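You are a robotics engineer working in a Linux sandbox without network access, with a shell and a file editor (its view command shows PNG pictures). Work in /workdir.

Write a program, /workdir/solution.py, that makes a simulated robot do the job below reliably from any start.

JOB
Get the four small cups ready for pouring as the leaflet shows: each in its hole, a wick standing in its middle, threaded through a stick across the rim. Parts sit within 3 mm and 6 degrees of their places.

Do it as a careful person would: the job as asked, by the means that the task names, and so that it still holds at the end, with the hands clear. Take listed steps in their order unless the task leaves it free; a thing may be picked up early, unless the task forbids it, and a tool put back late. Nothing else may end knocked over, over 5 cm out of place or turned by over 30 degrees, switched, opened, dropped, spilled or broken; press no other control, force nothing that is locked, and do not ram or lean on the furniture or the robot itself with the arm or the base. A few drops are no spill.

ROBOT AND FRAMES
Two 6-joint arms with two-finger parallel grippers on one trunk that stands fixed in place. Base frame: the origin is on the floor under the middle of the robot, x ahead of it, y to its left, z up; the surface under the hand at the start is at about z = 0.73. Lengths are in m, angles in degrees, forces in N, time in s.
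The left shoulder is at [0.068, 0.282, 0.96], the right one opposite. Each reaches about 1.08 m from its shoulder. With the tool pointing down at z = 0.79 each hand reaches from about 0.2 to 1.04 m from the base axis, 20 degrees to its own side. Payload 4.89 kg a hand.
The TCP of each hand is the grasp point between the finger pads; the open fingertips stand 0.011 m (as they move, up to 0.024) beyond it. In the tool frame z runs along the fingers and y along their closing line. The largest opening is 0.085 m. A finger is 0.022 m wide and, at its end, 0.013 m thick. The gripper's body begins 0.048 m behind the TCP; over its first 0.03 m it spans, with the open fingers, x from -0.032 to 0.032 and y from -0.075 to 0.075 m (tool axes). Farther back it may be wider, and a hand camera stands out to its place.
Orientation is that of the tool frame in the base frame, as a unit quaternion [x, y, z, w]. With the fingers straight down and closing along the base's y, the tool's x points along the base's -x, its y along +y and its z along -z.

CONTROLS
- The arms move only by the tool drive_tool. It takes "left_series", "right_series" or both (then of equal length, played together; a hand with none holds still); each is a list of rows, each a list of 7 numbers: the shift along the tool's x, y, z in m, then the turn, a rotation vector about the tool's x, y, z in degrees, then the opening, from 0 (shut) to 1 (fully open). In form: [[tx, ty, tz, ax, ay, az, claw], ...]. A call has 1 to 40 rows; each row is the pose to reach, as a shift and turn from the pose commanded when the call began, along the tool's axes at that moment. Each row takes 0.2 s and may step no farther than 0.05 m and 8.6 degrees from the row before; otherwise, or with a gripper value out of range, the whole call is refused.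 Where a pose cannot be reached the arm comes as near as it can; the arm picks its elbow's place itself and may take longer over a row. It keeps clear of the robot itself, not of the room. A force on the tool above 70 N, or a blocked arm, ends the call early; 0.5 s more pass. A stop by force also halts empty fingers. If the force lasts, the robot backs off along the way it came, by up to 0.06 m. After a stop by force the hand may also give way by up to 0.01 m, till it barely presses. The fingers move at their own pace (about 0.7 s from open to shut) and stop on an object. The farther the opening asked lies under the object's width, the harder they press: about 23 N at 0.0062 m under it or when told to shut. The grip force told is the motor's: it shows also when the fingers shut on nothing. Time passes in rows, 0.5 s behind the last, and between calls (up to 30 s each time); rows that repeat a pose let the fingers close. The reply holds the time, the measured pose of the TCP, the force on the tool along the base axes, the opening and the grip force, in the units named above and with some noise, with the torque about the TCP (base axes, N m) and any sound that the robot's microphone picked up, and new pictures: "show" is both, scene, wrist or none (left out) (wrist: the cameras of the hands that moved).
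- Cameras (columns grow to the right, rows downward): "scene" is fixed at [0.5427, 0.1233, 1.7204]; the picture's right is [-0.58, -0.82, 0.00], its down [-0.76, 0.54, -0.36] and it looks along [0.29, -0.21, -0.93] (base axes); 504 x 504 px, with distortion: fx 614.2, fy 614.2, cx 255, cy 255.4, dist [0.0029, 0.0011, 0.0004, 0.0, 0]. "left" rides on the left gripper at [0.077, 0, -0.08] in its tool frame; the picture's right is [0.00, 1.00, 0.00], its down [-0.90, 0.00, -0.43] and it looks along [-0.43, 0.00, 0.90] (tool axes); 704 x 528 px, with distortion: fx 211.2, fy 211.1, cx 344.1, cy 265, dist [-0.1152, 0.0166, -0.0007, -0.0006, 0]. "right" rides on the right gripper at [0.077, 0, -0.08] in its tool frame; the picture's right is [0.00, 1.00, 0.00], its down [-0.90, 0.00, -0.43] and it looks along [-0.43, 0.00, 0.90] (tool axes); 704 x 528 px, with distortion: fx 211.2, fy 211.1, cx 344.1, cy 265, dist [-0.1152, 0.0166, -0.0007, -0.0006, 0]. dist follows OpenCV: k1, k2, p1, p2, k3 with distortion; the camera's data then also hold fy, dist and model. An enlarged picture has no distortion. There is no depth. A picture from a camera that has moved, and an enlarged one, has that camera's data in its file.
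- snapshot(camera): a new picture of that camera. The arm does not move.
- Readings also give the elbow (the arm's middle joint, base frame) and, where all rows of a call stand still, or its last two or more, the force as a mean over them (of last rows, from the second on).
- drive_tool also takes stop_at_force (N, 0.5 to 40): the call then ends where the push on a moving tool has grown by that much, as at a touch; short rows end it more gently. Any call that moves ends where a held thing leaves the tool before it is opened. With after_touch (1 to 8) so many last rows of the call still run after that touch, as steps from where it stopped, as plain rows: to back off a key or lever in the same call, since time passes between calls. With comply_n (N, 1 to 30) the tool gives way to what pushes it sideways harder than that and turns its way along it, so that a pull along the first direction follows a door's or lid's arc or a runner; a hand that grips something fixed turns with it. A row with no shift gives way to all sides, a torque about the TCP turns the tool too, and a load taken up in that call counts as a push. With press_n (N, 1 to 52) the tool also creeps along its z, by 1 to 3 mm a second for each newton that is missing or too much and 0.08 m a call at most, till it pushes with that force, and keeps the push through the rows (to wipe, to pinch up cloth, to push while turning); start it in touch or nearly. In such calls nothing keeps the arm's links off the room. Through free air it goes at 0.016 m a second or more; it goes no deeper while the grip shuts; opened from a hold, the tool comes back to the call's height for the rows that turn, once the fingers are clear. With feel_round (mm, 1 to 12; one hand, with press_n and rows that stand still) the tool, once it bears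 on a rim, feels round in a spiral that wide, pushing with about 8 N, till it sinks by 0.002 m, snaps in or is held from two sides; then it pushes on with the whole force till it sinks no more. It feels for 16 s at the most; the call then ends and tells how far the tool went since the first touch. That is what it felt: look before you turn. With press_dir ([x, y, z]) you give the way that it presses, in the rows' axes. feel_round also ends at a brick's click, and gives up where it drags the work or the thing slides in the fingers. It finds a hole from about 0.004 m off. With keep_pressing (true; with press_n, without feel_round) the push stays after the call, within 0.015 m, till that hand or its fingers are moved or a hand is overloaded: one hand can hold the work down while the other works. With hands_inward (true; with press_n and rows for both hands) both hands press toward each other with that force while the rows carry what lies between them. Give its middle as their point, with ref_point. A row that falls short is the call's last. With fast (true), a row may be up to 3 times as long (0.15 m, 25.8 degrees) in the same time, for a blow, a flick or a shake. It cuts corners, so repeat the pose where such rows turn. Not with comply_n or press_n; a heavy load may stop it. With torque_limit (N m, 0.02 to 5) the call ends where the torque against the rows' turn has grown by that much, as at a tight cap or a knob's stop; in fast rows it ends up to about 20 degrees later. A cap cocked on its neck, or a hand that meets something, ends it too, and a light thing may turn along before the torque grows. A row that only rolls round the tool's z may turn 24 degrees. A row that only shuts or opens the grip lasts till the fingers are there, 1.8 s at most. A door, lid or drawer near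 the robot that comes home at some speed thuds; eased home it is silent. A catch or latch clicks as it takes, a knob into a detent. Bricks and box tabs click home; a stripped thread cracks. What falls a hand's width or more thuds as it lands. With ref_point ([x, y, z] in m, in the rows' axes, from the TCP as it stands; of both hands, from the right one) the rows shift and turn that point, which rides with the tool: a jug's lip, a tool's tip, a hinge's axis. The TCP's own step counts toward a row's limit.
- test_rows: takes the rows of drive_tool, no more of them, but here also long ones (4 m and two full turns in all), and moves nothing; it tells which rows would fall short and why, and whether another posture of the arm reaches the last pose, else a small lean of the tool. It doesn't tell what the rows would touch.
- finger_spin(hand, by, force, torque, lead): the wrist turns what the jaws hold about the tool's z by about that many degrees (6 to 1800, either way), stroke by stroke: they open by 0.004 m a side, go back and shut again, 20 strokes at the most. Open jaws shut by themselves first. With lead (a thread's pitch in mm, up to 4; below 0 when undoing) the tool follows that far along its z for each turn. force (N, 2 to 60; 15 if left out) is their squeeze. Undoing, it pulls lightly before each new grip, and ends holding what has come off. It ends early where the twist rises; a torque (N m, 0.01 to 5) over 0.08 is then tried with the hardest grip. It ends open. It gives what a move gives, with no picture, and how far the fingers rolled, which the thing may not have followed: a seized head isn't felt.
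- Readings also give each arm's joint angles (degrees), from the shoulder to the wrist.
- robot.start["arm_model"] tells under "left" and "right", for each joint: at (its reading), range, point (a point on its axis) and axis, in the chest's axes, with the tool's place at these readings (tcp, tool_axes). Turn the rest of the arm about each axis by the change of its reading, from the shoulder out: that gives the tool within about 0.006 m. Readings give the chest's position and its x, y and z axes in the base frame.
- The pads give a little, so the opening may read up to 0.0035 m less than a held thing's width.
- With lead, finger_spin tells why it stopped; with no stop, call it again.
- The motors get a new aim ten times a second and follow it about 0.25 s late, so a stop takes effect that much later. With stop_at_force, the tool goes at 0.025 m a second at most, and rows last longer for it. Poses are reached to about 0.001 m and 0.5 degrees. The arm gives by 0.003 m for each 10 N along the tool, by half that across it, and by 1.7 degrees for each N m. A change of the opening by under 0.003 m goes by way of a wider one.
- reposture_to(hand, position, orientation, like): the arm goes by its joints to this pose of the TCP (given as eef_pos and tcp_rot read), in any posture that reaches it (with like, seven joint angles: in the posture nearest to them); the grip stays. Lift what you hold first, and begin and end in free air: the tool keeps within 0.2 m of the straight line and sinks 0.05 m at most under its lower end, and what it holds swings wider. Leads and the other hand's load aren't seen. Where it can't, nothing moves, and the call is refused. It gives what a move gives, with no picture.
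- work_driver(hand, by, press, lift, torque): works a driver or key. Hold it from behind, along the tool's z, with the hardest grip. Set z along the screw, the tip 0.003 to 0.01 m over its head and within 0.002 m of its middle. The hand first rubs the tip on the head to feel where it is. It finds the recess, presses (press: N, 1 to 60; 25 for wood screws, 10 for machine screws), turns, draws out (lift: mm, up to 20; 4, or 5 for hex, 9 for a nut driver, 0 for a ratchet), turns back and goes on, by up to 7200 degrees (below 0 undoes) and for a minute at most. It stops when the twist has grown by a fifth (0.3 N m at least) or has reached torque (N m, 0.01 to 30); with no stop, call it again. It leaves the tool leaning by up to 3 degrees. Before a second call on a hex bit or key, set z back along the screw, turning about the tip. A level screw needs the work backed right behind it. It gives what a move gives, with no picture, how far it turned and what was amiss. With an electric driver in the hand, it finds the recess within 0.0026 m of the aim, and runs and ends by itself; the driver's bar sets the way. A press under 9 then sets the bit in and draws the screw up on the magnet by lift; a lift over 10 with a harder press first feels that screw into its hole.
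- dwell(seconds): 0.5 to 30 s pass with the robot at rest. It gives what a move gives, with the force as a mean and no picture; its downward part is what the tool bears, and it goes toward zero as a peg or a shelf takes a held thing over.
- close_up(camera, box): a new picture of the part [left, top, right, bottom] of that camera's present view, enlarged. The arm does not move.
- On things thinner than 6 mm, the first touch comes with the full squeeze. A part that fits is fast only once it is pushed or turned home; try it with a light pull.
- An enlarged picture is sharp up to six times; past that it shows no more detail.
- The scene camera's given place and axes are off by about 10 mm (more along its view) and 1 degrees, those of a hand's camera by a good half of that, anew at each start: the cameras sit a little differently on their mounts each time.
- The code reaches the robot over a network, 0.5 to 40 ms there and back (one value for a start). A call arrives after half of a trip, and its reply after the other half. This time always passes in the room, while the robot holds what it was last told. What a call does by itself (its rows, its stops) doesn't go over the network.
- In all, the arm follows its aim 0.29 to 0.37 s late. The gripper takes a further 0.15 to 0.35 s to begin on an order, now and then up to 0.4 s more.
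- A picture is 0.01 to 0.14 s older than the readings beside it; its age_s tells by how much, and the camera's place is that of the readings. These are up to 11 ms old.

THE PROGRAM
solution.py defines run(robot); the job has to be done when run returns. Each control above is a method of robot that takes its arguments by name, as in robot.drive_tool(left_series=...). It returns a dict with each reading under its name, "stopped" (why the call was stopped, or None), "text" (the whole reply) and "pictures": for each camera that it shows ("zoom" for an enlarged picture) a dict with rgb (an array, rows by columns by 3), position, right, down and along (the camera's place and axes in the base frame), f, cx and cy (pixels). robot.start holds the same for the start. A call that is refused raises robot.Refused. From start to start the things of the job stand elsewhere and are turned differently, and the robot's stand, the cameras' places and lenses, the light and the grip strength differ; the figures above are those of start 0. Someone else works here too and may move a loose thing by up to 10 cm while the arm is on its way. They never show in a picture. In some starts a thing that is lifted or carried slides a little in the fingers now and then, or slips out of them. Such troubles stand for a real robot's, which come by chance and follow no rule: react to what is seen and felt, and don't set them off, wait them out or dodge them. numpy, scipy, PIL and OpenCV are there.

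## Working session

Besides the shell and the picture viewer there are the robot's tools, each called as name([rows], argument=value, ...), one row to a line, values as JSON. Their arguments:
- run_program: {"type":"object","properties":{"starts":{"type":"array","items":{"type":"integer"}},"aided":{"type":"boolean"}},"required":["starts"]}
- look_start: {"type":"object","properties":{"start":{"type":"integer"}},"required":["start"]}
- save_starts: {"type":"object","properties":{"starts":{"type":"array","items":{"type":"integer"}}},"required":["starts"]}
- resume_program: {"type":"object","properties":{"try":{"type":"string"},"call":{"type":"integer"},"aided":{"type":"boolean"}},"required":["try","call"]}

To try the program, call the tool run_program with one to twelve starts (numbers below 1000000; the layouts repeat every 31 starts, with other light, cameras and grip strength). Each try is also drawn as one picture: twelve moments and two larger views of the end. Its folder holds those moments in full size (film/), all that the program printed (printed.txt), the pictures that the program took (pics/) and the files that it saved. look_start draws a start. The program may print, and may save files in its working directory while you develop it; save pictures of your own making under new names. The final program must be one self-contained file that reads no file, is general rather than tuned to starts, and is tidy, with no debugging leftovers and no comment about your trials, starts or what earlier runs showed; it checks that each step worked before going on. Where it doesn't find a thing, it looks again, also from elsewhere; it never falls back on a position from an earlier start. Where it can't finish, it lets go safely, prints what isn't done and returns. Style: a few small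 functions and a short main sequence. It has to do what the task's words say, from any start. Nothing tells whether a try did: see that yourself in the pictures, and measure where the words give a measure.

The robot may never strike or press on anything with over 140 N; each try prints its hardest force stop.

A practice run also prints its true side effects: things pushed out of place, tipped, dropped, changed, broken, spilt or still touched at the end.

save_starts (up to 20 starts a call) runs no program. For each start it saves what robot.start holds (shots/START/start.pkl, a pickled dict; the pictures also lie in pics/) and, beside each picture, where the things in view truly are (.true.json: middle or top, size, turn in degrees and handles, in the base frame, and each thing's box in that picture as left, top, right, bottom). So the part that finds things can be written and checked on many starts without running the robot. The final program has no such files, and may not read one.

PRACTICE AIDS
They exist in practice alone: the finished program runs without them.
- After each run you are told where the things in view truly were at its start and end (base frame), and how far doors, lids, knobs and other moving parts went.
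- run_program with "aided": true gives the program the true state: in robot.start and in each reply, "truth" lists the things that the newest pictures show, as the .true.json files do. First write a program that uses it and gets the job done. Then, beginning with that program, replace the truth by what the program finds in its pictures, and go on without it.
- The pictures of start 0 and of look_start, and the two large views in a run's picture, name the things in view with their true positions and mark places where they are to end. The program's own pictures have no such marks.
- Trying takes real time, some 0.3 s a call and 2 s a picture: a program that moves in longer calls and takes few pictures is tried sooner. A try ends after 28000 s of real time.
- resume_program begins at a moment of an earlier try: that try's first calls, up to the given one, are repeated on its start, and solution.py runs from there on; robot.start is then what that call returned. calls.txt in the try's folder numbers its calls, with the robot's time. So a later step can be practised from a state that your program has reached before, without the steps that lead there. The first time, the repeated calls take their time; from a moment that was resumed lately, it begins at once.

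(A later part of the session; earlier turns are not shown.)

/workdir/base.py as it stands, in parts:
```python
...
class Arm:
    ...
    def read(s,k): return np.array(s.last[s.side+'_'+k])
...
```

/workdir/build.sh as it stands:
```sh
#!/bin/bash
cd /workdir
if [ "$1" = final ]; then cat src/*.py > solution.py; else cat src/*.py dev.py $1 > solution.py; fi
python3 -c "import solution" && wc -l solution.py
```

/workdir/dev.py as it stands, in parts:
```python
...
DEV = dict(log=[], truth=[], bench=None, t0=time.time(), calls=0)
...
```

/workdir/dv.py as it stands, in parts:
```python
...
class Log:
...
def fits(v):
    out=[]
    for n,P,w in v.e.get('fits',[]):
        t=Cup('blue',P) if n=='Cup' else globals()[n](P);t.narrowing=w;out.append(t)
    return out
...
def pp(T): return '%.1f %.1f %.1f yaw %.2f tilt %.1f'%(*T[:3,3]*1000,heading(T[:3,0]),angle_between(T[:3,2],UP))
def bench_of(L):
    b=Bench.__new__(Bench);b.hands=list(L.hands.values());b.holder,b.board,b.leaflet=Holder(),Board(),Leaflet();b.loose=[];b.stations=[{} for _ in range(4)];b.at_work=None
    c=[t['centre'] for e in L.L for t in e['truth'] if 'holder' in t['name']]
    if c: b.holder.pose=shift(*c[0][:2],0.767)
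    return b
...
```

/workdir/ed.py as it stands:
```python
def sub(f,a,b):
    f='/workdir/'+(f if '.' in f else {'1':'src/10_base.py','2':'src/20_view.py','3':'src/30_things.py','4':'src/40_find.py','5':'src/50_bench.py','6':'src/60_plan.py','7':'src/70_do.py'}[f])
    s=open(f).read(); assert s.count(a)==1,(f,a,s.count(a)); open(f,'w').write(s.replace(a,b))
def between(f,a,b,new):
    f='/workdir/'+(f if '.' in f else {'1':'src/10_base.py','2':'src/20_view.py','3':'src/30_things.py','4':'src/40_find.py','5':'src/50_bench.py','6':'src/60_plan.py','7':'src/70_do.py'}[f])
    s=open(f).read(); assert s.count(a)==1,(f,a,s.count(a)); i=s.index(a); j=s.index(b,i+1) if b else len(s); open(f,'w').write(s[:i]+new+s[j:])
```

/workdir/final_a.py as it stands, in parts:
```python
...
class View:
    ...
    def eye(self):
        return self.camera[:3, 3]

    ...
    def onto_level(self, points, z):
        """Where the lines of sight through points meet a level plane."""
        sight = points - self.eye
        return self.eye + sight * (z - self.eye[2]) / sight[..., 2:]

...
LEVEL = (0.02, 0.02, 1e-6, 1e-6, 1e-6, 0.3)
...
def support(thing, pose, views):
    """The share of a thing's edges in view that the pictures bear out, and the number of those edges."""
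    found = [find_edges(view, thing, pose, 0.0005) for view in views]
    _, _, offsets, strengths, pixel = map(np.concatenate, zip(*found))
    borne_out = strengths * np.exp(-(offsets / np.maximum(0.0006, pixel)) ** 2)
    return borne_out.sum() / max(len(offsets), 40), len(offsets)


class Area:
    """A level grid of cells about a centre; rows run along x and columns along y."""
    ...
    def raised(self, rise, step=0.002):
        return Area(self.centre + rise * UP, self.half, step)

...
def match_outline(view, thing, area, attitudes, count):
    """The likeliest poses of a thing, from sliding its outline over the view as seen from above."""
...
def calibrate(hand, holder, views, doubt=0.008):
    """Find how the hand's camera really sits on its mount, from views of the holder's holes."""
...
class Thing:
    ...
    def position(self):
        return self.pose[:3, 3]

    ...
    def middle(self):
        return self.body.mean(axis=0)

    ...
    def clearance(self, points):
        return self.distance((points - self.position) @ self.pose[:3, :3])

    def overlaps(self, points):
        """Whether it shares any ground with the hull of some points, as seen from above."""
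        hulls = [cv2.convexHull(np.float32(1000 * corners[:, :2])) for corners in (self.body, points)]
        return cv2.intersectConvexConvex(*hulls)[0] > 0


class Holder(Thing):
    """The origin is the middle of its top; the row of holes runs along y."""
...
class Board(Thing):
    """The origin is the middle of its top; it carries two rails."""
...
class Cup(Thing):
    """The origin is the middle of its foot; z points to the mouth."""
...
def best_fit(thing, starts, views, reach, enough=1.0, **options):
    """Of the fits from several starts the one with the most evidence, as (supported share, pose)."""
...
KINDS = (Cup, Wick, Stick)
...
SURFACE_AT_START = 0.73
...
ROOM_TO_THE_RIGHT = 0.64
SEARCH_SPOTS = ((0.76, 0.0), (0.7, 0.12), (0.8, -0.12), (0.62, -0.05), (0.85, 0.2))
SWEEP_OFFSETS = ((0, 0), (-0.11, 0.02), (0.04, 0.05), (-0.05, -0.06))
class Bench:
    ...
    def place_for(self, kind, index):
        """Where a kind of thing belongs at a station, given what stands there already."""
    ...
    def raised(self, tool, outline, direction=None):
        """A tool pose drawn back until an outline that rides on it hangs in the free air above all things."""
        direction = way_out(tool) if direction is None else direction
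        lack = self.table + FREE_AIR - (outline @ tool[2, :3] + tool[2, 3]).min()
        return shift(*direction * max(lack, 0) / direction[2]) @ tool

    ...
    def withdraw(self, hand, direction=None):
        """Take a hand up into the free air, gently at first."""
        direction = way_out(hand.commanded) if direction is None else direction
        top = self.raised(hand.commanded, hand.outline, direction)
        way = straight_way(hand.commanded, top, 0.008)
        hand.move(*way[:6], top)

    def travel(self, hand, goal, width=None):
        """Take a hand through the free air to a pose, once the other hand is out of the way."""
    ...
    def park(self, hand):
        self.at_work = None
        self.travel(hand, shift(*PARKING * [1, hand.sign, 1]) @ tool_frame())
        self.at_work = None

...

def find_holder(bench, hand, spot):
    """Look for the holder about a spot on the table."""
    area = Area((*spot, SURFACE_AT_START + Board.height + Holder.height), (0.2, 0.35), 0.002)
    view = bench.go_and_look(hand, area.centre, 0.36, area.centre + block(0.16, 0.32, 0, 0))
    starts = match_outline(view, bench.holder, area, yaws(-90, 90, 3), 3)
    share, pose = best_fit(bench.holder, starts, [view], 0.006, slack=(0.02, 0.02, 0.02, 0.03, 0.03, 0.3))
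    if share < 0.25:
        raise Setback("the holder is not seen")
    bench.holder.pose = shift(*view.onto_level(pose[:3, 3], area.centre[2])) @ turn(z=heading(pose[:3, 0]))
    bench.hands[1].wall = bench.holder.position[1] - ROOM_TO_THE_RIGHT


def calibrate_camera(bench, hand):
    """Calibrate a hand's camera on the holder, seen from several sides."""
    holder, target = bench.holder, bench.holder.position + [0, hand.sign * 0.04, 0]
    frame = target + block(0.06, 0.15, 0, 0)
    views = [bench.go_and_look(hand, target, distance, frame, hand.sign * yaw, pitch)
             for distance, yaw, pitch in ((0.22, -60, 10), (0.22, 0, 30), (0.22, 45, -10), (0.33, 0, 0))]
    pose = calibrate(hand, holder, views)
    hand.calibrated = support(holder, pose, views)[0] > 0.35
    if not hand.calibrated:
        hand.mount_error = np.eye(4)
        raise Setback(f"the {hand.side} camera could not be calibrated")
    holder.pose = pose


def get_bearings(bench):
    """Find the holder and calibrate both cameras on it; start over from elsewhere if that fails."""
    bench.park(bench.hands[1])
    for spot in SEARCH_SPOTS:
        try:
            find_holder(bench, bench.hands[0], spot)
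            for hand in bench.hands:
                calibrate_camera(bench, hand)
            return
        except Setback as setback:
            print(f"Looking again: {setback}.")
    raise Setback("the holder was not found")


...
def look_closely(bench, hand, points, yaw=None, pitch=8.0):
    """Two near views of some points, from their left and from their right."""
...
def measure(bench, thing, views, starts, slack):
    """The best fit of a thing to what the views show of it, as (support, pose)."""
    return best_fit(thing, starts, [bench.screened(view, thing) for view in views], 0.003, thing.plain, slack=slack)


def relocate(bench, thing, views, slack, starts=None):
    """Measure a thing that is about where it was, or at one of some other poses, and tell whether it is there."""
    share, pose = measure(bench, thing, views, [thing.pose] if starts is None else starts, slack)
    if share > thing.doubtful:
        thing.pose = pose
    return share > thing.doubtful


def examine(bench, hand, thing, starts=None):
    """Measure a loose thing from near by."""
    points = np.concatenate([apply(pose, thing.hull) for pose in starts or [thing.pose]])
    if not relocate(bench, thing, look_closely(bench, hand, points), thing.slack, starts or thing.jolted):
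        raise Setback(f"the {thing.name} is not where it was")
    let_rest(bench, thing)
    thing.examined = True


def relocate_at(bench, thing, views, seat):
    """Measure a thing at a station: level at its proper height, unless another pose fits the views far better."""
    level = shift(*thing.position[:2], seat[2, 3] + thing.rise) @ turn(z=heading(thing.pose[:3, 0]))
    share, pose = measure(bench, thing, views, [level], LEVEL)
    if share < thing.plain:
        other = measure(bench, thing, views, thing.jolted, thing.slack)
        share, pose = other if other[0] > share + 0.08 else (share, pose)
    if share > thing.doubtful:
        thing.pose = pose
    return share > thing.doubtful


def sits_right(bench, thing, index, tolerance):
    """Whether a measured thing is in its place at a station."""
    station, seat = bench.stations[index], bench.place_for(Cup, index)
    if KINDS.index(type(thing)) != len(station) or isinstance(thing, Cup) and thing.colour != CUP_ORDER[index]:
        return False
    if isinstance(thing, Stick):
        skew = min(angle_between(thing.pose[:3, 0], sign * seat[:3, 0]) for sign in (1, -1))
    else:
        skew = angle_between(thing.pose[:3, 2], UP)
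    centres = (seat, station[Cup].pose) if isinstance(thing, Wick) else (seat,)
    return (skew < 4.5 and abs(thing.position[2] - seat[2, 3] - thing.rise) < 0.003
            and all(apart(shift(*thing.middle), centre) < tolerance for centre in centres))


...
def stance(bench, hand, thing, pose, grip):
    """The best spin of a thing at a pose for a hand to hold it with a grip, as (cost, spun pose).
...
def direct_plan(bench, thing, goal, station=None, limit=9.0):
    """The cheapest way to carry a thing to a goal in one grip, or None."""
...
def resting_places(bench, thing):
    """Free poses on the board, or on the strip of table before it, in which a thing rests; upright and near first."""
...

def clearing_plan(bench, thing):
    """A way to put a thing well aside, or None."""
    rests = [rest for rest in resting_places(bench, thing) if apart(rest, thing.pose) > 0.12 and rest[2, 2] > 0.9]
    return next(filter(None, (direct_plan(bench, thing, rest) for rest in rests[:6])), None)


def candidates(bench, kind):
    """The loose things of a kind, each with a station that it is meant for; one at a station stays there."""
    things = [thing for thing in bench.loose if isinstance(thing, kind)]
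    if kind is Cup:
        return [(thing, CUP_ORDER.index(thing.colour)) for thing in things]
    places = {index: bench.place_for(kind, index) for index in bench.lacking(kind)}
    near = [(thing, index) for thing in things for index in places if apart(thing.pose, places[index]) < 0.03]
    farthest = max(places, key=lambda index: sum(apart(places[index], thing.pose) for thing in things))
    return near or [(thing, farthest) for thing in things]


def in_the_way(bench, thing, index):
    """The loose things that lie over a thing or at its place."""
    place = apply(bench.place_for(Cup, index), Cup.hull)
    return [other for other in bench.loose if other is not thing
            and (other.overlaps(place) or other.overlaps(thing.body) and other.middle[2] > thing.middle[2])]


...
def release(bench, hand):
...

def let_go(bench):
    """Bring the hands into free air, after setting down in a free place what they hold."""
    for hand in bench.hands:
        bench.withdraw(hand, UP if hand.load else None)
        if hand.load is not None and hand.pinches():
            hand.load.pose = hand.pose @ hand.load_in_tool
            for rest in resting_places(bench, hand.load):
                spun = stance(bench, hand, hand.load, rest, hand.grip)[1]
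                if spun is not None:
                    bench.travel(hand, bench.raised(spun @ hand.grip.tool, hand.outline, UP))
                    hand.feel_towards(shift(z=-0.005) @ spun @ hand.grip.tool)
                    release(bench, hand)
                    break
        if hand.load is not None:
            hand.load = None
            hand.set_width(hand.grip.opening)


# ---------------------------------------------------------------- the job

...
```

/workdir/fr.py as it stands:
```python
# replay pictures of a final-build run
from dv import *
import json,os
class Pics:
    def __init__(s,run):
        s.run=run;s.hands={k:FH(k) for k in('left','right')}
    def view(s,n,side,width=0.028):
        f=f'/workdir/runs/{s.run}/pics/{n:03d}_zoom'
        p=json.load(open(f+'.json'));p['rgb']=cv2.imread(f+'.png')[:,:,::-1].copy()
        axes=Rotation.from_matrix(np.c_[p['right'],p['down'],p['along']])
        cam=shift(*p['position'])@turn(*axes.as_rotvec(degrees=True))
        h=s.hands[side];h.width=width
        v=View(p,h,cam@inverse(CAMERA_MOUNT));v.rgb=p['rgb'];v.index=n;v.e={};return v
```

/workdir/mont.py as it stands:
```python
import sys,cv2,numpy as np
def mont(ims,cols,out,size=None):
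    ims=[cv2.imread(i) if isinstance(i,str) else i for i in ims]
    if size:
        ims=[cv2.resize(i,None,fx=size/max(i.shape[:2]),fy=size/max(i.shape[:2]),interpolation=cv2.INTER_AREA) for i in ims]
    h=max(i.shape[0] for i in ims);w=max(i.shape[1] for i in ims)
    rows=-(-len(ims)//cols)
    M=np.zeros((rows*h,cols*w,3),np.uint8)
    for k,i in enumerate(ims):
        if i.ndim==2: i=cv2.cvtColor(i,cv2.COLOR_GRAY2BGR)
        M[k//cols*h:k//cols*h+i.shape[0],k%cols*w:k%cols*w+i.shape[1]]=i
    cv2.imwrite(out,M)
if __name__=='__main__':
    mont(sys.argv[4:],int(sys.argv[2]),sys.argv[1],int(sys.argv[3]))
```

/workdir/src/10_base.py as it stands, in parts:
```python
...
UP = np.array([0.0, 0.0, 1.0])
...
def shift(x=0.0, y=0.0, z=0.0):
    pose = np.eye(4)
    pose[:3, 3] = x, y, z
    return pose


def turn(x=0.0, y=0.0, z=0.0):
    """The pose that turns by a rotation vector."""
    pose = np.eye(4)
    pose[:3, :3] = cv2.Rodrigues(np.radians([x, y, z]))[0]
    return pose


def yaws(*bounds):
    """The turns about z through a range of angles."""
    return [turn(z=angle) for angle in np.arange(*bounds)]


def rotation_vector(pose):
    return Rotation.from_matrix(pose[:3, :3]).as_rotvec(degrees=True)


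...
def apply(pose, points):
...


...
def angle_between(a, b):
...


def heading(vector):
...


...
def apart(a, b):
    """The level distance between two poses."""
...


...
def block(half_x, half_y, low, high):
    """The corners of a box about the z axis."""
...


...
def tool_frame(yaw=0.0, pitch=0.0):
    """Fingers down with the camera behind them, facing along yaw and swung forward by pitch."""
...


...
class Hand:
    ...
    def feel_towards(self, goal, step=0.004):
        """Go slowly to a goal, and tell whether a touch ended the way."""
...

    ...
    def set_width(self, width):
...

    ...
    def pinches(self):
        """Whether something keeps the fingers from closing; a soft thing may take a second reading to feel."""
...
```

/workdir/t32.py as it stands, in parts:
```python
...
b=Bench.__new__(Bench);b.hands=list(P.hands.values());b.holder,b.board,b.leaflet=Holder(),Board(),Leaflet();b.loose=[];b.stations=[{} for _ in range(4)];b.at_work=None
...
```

View /workdir/v/a.png

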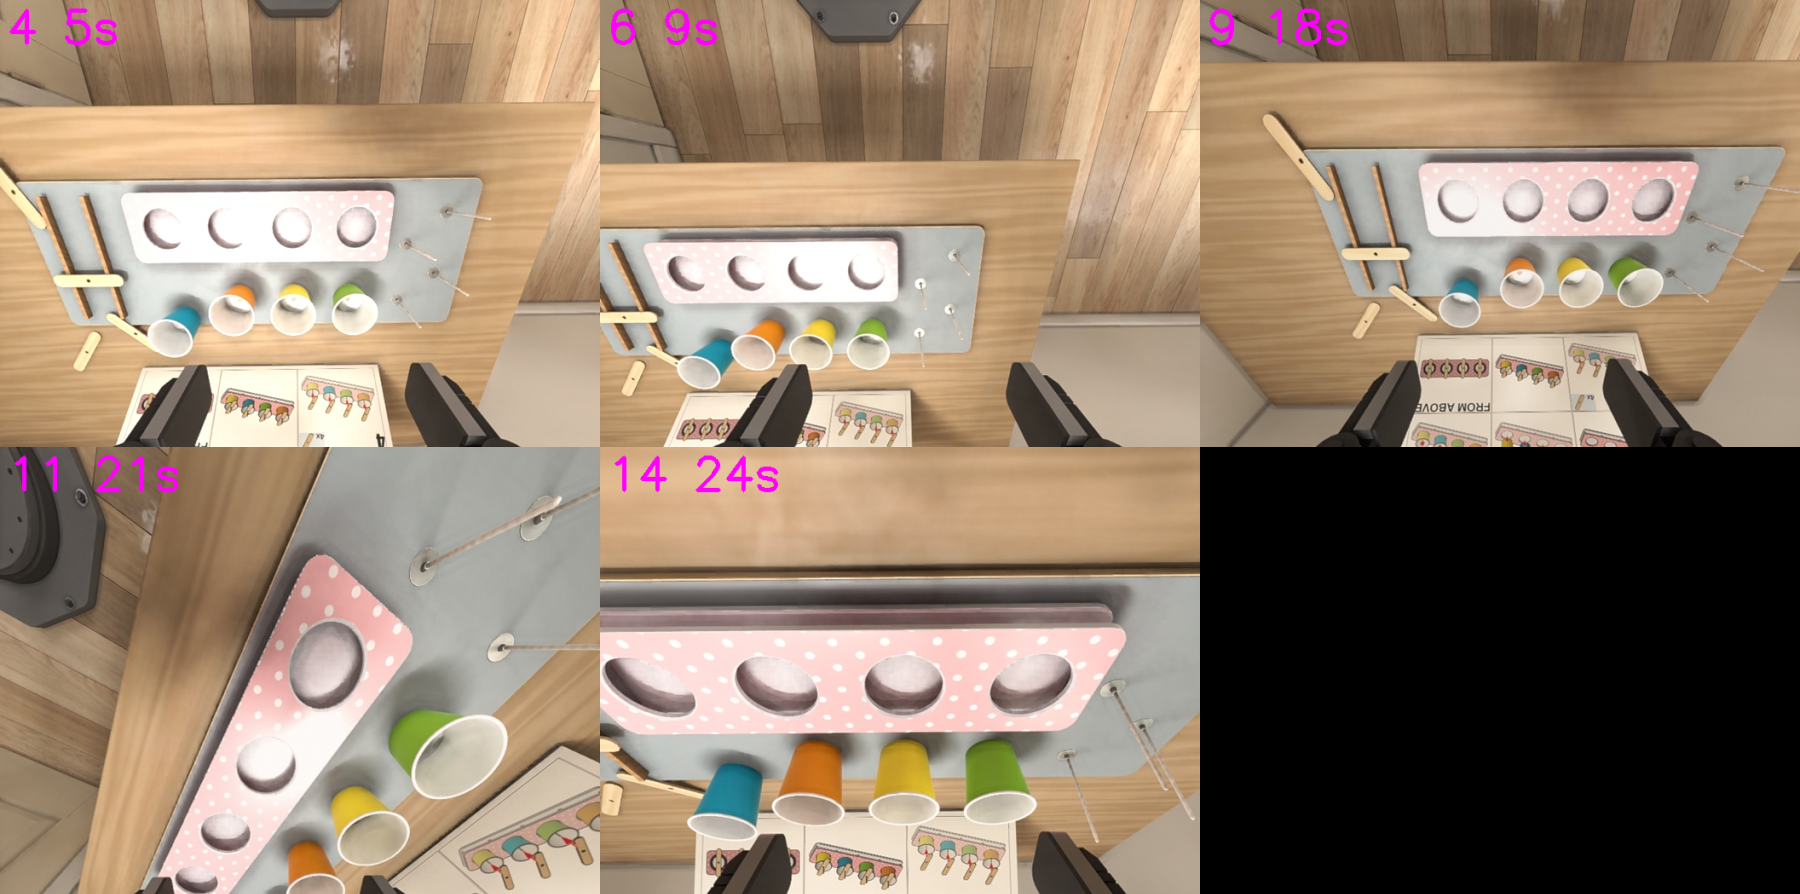

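```bash
cd /workdir; cat > t36.py <<'E'
from fr import *
from multiprocessing import Pool
TINTS=[(1,-.8,0),(1,-.6,0),(1,-.4,0),(1,-.8,.3),(1,-1,.5),(.6,-.6,.4)]
def one(a):
    run,n=a;P=Pics(run);P.hands['left'].calibrated=False;v=P.view(n,'left',0.085);out=[]
    area=Area((0.76,0,SURFACE_AT_START+Board.height+Holder.height),(0.2,0.35),0.002)
    for t in TINTS:
        H=Holder();H.tint=tuple(map(float,t))
        starts=match_outline(v,H,area,yaws(-90,90,3),3)
        s,p=best_fit(H,starts,[v],0.006,slack=(0.02,0.02,0.02,0.03,0.03,0.3))
        out.append('%.2f(%d,%d,%d)'%(s,*v.onto_level(p[:3,3],area.centre[2])[:2]*1000,heading(p[:3,0])))
    return run,n,out
if __name__=='__main__':
    A=[('029_start1016',6),('029_start1016',9)]+[(r,4) for r in sorted(os.listdir('runs')) if r[:3] in('021','025','026','027','028','029') and os.path.exists(f'runs/{r}/pics/004_zoom.json')]
    with Pool(2) as p: R=p.map(one,A)
    R.sort(key=lambda r:r[2][0])
    for r in R[:14]: print(r[0],r[1],*r[2])
    print(np.mean([[float(x[:4]) for x in r[2]] for r in R],0),np.min([[float(x[:4]) for x in r[2]] for r in R],0),len(R))
E
python3 t36.py
```

```text
029_start1016 4 0.16(733,-49,0) 0.28(734,-49,0) 0.35(734,-49,0) 0.34(734,-49,0) 0.34(734,-49,0) 0.31(734,-49,0)
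029_start1016 6 0.17(739,-214,2) 0.31(735,-49,0) 0.35(735,-49,0) 0.34(735,-49,0) 0.34(735,-49,0) 0.32(735,-49,0)
025_start82 4 0.25(783,-97,0) 0.39(783,-96,0) 0.44(783,-96,0) 0.42(783,-96,0) 0.43(783,-96,0) 0.40(783,-96,0)
029_start1016 9 0.39(733,-51,0) 0.42(733,-51,0) 0.45(733,-51,0) 0.44(733,-51,0) 0.43(733,-50,0) 0.37(733,-52,0)
027_start104 4 0.45(782,-111,0) 0.45(782,-110,0) 0.48(781,-109,0) 0.46(781,-110,0) 0.46(781,-110,0) 0.46(781,-109,0)
026_start104 4 0.46(782,-111,0) 0.46(782,-110,0) 0.47(782,-110,0) 0.47(782,-110,0) 0.47(782,-110,0) 0.45(781,-109,0)
025_start73 4 0.47(791,-107,0) 0.44(791,-106,0) 0.45(791,-106,0) 0.44(791,-106,0) 0.45(791,-106,0) 0.40(791,-106,0)
026_start38 4 0.49(741,-1,0) 0.49(741,0,0) 0.50(741,0,0) 0.49(741,0,0) 0.49(741,0,0) 0.46(741,0,0)
029_start1021 4 0.52(738,-106,0) 0.48(738,-106,0) 0.48(738,-106,0) 0.48(738,-106,0) 0.48(738,-106,0) 0.44(738,-105,0)
027_start57 4 0.55(740,41,0) 0.51(740,41,0) 0.51(740,41,0) 0.51(740,41,0) 0.51(740,41,0) 0.47(740,41,0)
029_start1019 4 0.57(729,-1,0) 0.52(729,0,0) 0.52(729,0,0) 0.51(729,0,0) 0.51(729,0,0) 0.48(729,0,0)
025_start80 4 0.57(737,-50,0) 0.52(737,-50,0) 0.52(737,-49,0) 0.52(737,-49,0) 0.52(737,-49,0) 0.49(737,-49,0)
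025_start92 4 0.57(785,37,0) 0.53(785,38,0) 0.55(785,37,0) 0.54(785,38,0) 0.55(785,37,0) 0.51(785,37,0)
028_start39 4 0.58(735,-12,0) 0.51(735,-11,0) 0.50(735,-11,0) 0.51(735,-11,0) 0.50(735,-11,0) 0.46(735,-11,0)
[0.57 0.51 0.51 0.51 0.51 0.48] [0.16 0.28 0.35 0.34 0.34 0.31] 35
```

```bash
cd /workdir; grep -h "  cal \|level Holder" runs/02[1-8]_*/printed.txt | sed 's/.*) \(0\.[0-9]*\) \[.*/cal \1/; s/  level Holder \(0\.[0-9]*\).*/lev \1/' | sort | awk '{a[$1]=a[$1]" "$2} END{for(k in a) print k, substr(a[k],1,150)}'; grep -h "see  holder" runs/02[1-8]_*/printed.txt | sed 's/.*\] \(True\|False\) \([0-9.]*\).*/\2/' | sort | head -40 | tr '\n' ' '; grep -h "see  holder" runs/02[1-8]_*/printed.txt | wc -l
cat > t37.py <<'E'
from fr import *
from multiprocessing import Pool
TINTS=[(1,-.8,0),(1,-.6,0),(1,-.4,0)]
def one(run):
    P=Pics(run);fs=sorted(int(os.path.basename(f).split('_')[0]) for f in glob.glob(f'runs/{run}/pics/*_zoom.json'))
    k=3 if '1016' in run else 1
    v=P.view(fs[k-1],'left',0.085);area=Area((0.76,0,SURFACE_AT_START+Board.height+Holder.height),(0.2,0.35),0.002)
    H=Holder();H.tint=(1,-.4,0.)
    s,p=best_fit(H,match_outline(v,H,area,yaws(-90,90,3),3),[v],0.006,slack=(0.02,0.02,0.02,0.03,0.03,0.3))
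    p0=shift(*v.onto_level(p[:3,3],area.centre[2]))@turn(z=heading(p[:3,0]));out=[]
    for t in TINTS:
        H.tint=tuple(map(float,t));H.pose=p0;row=[]
        for side,ks in(('left',fs[k:k+4]),('right',fs[k+4:k+8])):
            h=P.hands[side];h.mount_error=np.eye(4);h.calibrated=False;V=[P.view(n,side,0.085) for n in ks]
            q=calibrate(h,H,V);row.append(np.r_[support(H,q,V)[0],q[:3,3]*1000,h.mount_error[:3,3]*1000,rotation_vector(h.mount_error)])
        out.append(row)
    return np.array(out)
if __name__=='__main__':
    A=[r for r in sorted(os.listdir('runs')) if r[:3] in('025','026','027','028','029') and os.path.exists(f'runs/{r}/pics/004_zoom.json')]
    with Pool(2) as p: R=np.array(p.map(one,A))
    for k in np.argsort(R[:,0,:,0].min(1))[:6]: print(A[k],R[k,:,:,0].ravel(),'d',R[k,2,0,1:]-R[k,0,0,1:],R[k,2,1,1:]-R[k,0,1,1:])
    for t in (1,2): d=(R[:,t]-R[:,0]).reshape(-1,10);print(d.mean(0),d.std(0))
E
python3 t37.py
```

```text
lev  0.27 0.30 0.31 0.31 0.31 0.32 0.32 0.33 0.34 0.35 0.35 0.35 0.36 0.36 0.38 0.40 0.40 0.42 0.43 0.50 0.51 0.53 0.54 0.54 0.55 0.55 0.55 0.56 0.57 0.58
cal  0.42 0.46 0.48 0.48 0.48 0.50 0.50 0.52 0.58 0.60 0.60 0.62 0.63 0.64 0.65 0.65 0.65 0.65 0.65 0.67 0.67 0.67 0.68 0.68 0.68 0.68 0.69 0.69 0.69 0.69
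0.27 0.34 0.34 0.35 0.35 0.37 0.37 0.40 0.40 0.40 0.41 0.44 0.45 0.47 0.48 0.48 0.50 0.50 0.50 0.51 0.51 0.51 0.52 0.53 0.53 0.53 0.53 0.53 0.53 0.53 0.53 0.54 0.54 0.54 0.54 0.55 0.56 0.56 0.56 0.57 685
025_start82 [0.42 0.47 0.43 0.47 0.39 0.42] d [ 0.56  1.24 -0.17 -0.94  0.46 -2.13 -0.02  0.24 -0.1 ] [ 2.03 -0.46  2.53  2.4   5.75 -3.17  0.47 -0.73  0.2 ]
029_start1016 [0.5  0.47 0.5  0.45 0.44 0.44] d [ 0.25  1.01  0.07 -1.37  1.09 -1.81  0.13  0.28 -0.08] [ 0.02  0.6  -0.06 -0.74  0.05  0.15  0.02  0.19  0.09]
026_start38 [0.48 0.6  0.39 0.57 0.39 0.53] d [-0.5   2.39  1.89 -0.68  4.81 -4.57  0.66  0.25  0.09] [ 0.1   0.13  0.35 -0.35  0.48 -0.13  0.06  0.05  0.1 ]
028_start52 [0.76 0.48 0.69 0.44 0.64 0.39] d [-0.01 -0.1   0.11  0.17  0.12 -0.03  0.02 -0.04 -0.01] [ 1.56 -0.01  2.33 -1.34  4.21 -2.13  0.32  0.12  0.5 ]
027_start57 [0.65 0.5  0.64 0.49 0.61 0.47] d [-0.16  0.04 -0.06 -0.17 -0.32 -0.07 -0.02  0.03  0.03] [ 0.17  0.61  0.35 -0.87  0.4  -0.07  0.04  0.17  0.23]
025_start92 [0.69 0.57 0.65 0.49 0.61 0.44] d [ 0.06 -0.02  0.33  0.14  0.47 -0.17  0.06 -0.   -0.03] [ 0.09  0.13  0.16  0.03  0.07 -0.16 -0.02 -0.01  0.09]
[-0.04  0.04  0.07  0.15 -0.01  0.21 -0.13  0.02  0.    0.02] [0.02 0.09 0.29 0.23 0.13 0.58 0.55 0.08 0.03 0.03]
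[-0.09  0.12  0.11  0.26 -0.05  0.43 -0.28  0.04  0.01  0.03] [0.03 0.32 0.37 0.46 0.44 1.02 0.77 0.11 0.11 0.08]
```

```bash
cd /workdir; cp -r src src_v7; python3 - <<'E'
from ed import *
sub('5','''def relocate_at(bench, thing, views, seat):
    """Measure a thing at a station: level at its proper height, unless another pose fits the views far better."""
    level = shift(*thing.position[:2], seat[2, 3] + thing.rise) @ turn(z=heading(thing.pose[:3, 0]))
    share, pose = measure(bench, thing, views, [level], LEVEL)
    if share < thing.plain:
        other = measure(bench, thing, views, thing.jolted, thing.slack)
        share, pose = other if other[0] > share + 0.08 else (share, pose)
''','''def allow_for_dent(bench, cup, views, pose):
    """Paper may keep a little of a squeeze, so narrow a cup as far as suits the views best."""
    def share(narrowing):
        cup.narrowing = narrowing
        return measure(bench, cup, views, [pose], LEVEL)[0]

    cup.narrowing = max((1.0, 0.98, 0.96), key=share)


def relocate_at(bench, thing, views, seat):
    """Measure a thing at a station: level at its proper height, unless another pose fits the views far better."""
    level = shift(*thing.position[:2], seat[2, 3] + thing.rise) @ turn(z=heading(thing.pose[:3, 0]))
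    if isinstance(thing, Cup):
        allow_for_dent(bench, thing, views, level)
    share, pose = measure(bench, thing, views, [level], LEVEL)
    if share < thing.plain:
        other = measure(bench, thing, views, thing.jolted, thing.slack)
        share, pose = other if other[0] > share + (0.15 if isinstance(thing, Cup) else 0.08) else (share, pose)
''')
E
cat > t38.py <<'E'
from t32 import *
for side,ks,kinds in(('right',(390,392),KINDS),('left',(456,458),KINDS),('left',(584,586),KINDS),('left',(696,698),KINDS),('left',(799,801),KINDS),('left',(883,885),KINDS),('left',(1068,1070),KINDS),('left',(1080,1082),KINDS)):
    V=[P.view(k,side) for k in ks];b.holder.pose=P.hands[side].hp;b.stations=[{} for _ in range(4)];seat=b.place_for(Cup,2)
    T=[(Cup('blue') if k is Cup else k()) for k in kinds]
    for t in T: t.pose=seat@shift(z=t.rise)
    T[0].pose=T[0].pose@turn(z=30);b.loose=list(T);relocate_at(b,T[2],V,seat);c=T[0];p0=c.pose
    s=[]
    for n in(1,.98,.96): c.narrowing=n;s.append('%.2f/%.2f'%(measure(b,c,V,[p0],LEVEL)[0],measure(b,c,V,c.jolted,c.slack)[0]))
    relocate_at(b,c,V,seat);print(ks,s,c.narrowing,pp(c.pose))
E
python3 t38.py
cat > t39.py <<'E'
# level and free shares of all inspections in dev runs
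from dv import *
import re,os
from multiprocessing import Pool
def one(run):
    L=Log(run);lines=open(f'runs/{run}/printed.txt').read().splitlines();out=[]
    for i,l in enumerate(lines):
        m=re.match(r'\s+see\s+holder (\[\d+, \d+\])',l)
        if not m: continue
        ks=eval(m.group(1))
        if max(ks)>=len(L): continue
        V=[L[k] for k in ks];T=fits(V[0]);b=bench_of(L);b.holder=T[0];b.loose=T[1:]
        if len(T)<4: continue
        for t in T[1:]:
            lv=shift(*t.position[:2],b.holder.position[2]-Holder.hole_depth+t.rise)@turn(z=heading(t.pose[:3,0]))
            if isinstance(t,Cup): allow_for_dent(b,t,V,lv)
            a=measure(b,t,V,[lv],LEVEL)
            if a[0]<t.plain:
                o=measure(b,t,V,t.jolted,t.slack);out.append((type(t).__name__,a[0],o[0]-a[0],angle_between(o[1][:3,2],UP),(o[1]-a[1])[2,3]*1000,getattr(t,'narrowing',1),run,ks))
            else: out.append((type(t).__name__,a[0],0,0,0,getattr(t,'narrowing',1),run,ks))
    return out
if __name__=='__main__':
    runs=[r for r in sorted(os.listdir('runs')) if r[:3] in('025','026','027','028') and glob.glob(f'runs/{r}/log100.pkl')]
    with Pool(2) as p: R=[x for o in p.map(one,runs) for x in o]
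    for k in('Cup','Wick','Stick'):
        S=[r for r in R if r[0]==k];print(k,len(S),'least',np.sort([r[1] for r in S])[:8],'narrowed',np.unique([r[5] for r in S],return_counts=True))
        for r in sorted(S,key=lambda r:-r[2])[:6]: print('  %.2f +%.2f tilt %.1f dz %.1f %s %s %s'%r[1:])
E
time python3 t39.py
```

```text
left 737.3 -5.4 767.8 yaw -0.02 tilt 0.0 (np.float64(0.7090329590118446), 1078) [ -3.1    4.58 -10.32] [0.11 0.36 0.48]
right 736.7 -5.3 766.8 yaw -0.18 tilt 0.0 (np.float64(0.6597892231568967), 1034) [ 3.79 -2.44  0.77] [ 0.03 -0.4  -0.07]
(390, 392) ['0.52/0.62', '0.69/0.62', '0.64/0.60'] 0.98 735.4 -46.9 746.9 yaw 29.45 tilt 0.0
(456, 458) ['0.56/0.64', '0.71/0.75', '0.68/0.68'] 0.98 736.3 -47.2 747.9 yaw 26.72 tilt 0.0
(584, 586) ['0.51/0.60', '0.69/0.72', '0.65/0.63'] 0.98 736.5 -47.2 747.9 yaw 28.40 tilt 0.0
(696, 698) ['0.50/0.56', '0.66/0.65', '0.64/0.63'] 0.98 736.5 -46.5 747.9 yaw 28.76 tilt 0.0
(799, 801) ['0.51/0.60', '0.71/0.73', '0.67/0.63'] 0.98 736.4 -46.9 747.9 yaw 26.96 tilt 0.0
(883, 885) ['0.50/0.61', '0.70/0.71', '0.65/0.63'] 0.98 736.2 -46.8 747.9 yaw 27.03 tilt 0.0
(1068, 1070) ['0.52/0.59', '0.69/0.72', '0.65/0.62'] 0.98 736.3 -45.9 747.9 yaw 27.74 tilt 0.0
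(1080, 1082) ['0.51/0.58', '0.68/0.67', '0.63/0.62'] 0.98 736.6 -46.0 747.9 yaw 28.45 tilt 0.0
Cup 192 least [0.51 0.55 0.55 0.57 0.57 0.58 0.58 0.58] narrowed (array([0.96, 0.98, 1.  ]), array([  2,  16, 174]))
  0.58 +0.05 tilt 0.8 dz 1.5 1.0 027_start44 [109, 110]
  0.55 +0.05 tilt 0.6 dz -0.4 1.0 028_start52 [120, 121]
  0.61 +0.03 tilt 0.6 dz -0.4 1.0 028_start52 [98, 99]
  0.59 +0.02 tilt 0.6 dz -0.5 1.0 025_start80 [268, 269]
  0.60 +0.01 tilt 1.3 dz 0.2 1.0 025_start82 [103, 104]
  0.58 +0.01 tilt 0.4 dz 0.4 1.0 028_start59 [134, 135]
Wick 192 least [0.47 0.47 0.54 0.56 0.57 0.58 0.59 0.59] narrowed (array([1.]), array([192]))
  0.47 +0.14 tilt 0.9 dz -2.1 1.0 028_start52 [120, 121]
  0.61 +0.13 tilt 0.7 dz 1.2 1.0 028_start59 [136, 137]
  0.47 +0.12 tilt 0.9 dz -1.3 1.0 028_start52 [98, 99]
  0.61 +0.12 tilt 0.6 dz -1.3 1.0 025_start92 [166, 167]
  0.54 +0.10 tilt 0.7 dz -1.1 1.0 028_start52 [107, 108]
  0.59 +0.10 tilt 0.5 dz -1.0 1.0 027_start44 [128, 129]
Stick 192 least [0.61 0.64 0.65 0.65 0.66 0.67 0.67 0.67] narrowed (array([1.]), array([192]))
  0.61 +0.11 tilt 3.0 dz 1.8 1.0 027_start44 [109, 110]
  0.65 +0.09 tilt 0.4 dz -1.1 1.0 028_start52 [98, 99]
  0.64 +0.09 tilt 0.3 dz -1.2 1.0 028_start52 [120, 121]
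  0.68 +0.08 tilt 1.3 dz -1.3 1.0 025_start92 [142, 143]
  0.72 +0.08 tilt 0.5 dz -1.3 1.0 025_start80 [169, 170]
  0.71 +0.07 tilt 0.5 dz -1.0 1.0 025_start80 [268, 269]
real	2m14.397s
user	4m0.343s
sys	0m2.228s
```

```bash
cd /workdir; grep -h "level Leaflet" runs/028_*/printed.txt | head -8; python3 - <<'E'
from ed import *
# top first
between('6','def clearing_plan(bench, thing):','def candidates','''def covering(bench, thing):
    """The loose things that lie over a thing."""
    return [other for other in bench.loose if other.overlaps(thing.body) and other.middle[2] > thing.middle[2]]


def clearing_plan(bench, thing):
    """A way to put a thing well aside, or first what lies over it; None if there is none."""
    while covering(bench, thing):
        thing = covering(bench, thing)[0]
    rests = [rest for rest in resting_places(bench, thing) if apart(rest, thing.pose) > 0.12 and rest[2, 2] > 0.9]
    return next(filter(None, (direct_plan(bench, thing, rest) for rest in rests[:6])), None)


''')
sub('6','''    return [other for other in bench.loose if other is not thing
            and (other.overlaps(place) or other.overlaps(thing.body) and other.middle[2] > thing.middle[2])]
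''','''    return covering(bench, thing) + [other for other in bench.loose if other is not thing and other.overlaps(place)]
''')
# print of the leaflet
sub('5','''    """Measure a loose thing from near by."""
    points = np.concatenate([apply(pose, thing.hull) for pose in starts or [thing.pose]])
    if not relocate(bench, thing, look_closely(bench, hand, points), thing.slack, starts or thing.jolted):
        raise''','''    """Measure a loose thing from near by. What lies in the face of the leaflet is only its print."""
    points = np.concatenate([apply(pose, thing.hull) for pose in starts or [thing.pose]])
    seen = relocate(bench, thing, look_closely(bench, hand, points), thing.slack, starts or thing.jolted)
    if not seen or bench.leaflet.clearance(thing.middle[None])[0] < 0.004:
        raise''')
sub('5','''    return (skew < 4.5 and abs(thing.position[2] - seat[2, 3] - thing.rise) < 0.003
''','''    return (skew < 4.5 and -0.006 < thing.position[2] - seat[2, 3] - thing.rise < 0.003
''')
# letting go
between('7','def let_go(bench):','# ---------------------------------------------------------------- the job','''def set_down(bench, hand):
    """Lower what a hand holds until it touches: in a free place where it can rest, or else before the board."""
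    thing = hand.load
    thing.pose = hand.pose @ hand.load_in_tool
    poses = (stance(bench, hand, thing, rest, hand.grip)[1] for rest in resting_places(bench, thing))
    tool = next((pose @ hand.grip.tool for pose in poses if pose is not None),
                bench.board.pose @ shift(-0.14, 0.1 * hand.sign, 0.02) @ tool_frame())
    bench.travel(hand, bench.raised(tool, hand.outline, UP))
    hand.feel_towards(shift(z=-0.005) @ tool)
    release(bench, hand)


def let_go(bench):
    """Bring the hands into free air, after setting down what they hold."""
    for hand in bench.hands:
        bench.withdraw(hand, UP if hand.load else None)
        if hand.load is not None and hand.pinches():
            set_down(bench, hand)
        elif hand.load is not None:
            hand.load = None
            hand.set_width(hand.grip.opening)


''')
# glare
sub('5','SEARCH_SPOTS = ((0.76, 0.0), (0.7, 0.12), (0.8, -0.12), (0.62, -0.05), (0.85, 0.2))',
        'SEARCHES = (((0.76, 0.0), 0), ((0.76, 0.0), 20), ((0.8, -0.12), 10), ((0.7, 0.12), 20), ((0.62, -0.05), 0),\n            ((0.85, 0.2), 10))')
sub('5','''def find_holder(bench, hand, spot):''','''def find_holder(bench, hand, spot, slant):''')
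sub('5','area.centre + block(0.16, 0.32, 0, 0))','area.centre + block(0.16, 0.32, 0, 0), 0, slant)')
sub('5','def calibrate_camera(bench, hand):','def calibrate_camera(bench, hand, slant):')
sub('5','hand.sign * yaw, pitch)','hand.sign * yaw, min(pitch + slant, 36))')
sub('5','views)[0] > 0.35\n','views)[0] > 0.33\n')
sub('5','''    """Find the holder and calibrate both cameras on it; start over from elsewhere if that fails."""''','''    """Find the holder and calibrate both cameras on it; if that fails, try elsewhere or aslant, out of the glare."""''')
sub('5','''    for spot in SEARCH_SPOTS:
        try:
            find_holder(bench, bench.hands[0], spot)
            for hand in bench.hands:
                calibrate_camera(bench, hand)''','''    for spot, slant in SEARCHES:
        try:
            find_holder(bench, bench.hands[0], spot, slant)
            for hand in bench.hands:
                calibrate_camera(bench, hand, slant)''')
E
cat > x_search.py <<'E'
def work(bench): pass
def get_bearings(bench):
    bench.park(bench.hands[1])
    for spot, slant in SEARCHES[:4]:
        try:
            print('SEARCH',spot,slant)
            for h in bench.hands: h.mount_error=np.eye(4);h.calibrated=False
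            find_holder(bench, bench.hands[0], spot, slant)
            for hand in bench.hands:
                calibrate_camera(bench, hand, slant)
        except Setback as s: print('Looking again',s, DEV.get('share'))
E
./build.sh x_search.py; awk 'length>120' src/*.py
```

```text
  level Leaflet 0.55 (947.1 -73.2 733.0 y0.5 t0.0)
  level Leaflet 0.57 (969.5 85.2 733.2 y3.4 t0.0)
  level Leaflet 0.72 (945.8 -55.5 733.0 y-3.2 t0.0)
  level Leaflet 0.74 (947.0 -55.3 733.0 y-3.2 t0.0)
  level Leaflet 0.73 (979.4 -77.1 733.2 y0.3 t0.0)
  level Leaflet 0.56 (979.4 -77.1 733.2 y0.4 t0.0)
  level Leaflet 0.59 (979.9 -33.6 733.1 y0.6 t0.0)
  level Leaflet 0.62 (981.5 -33.2 733.1 y0.9 t0.0)
1873 solution.py
```

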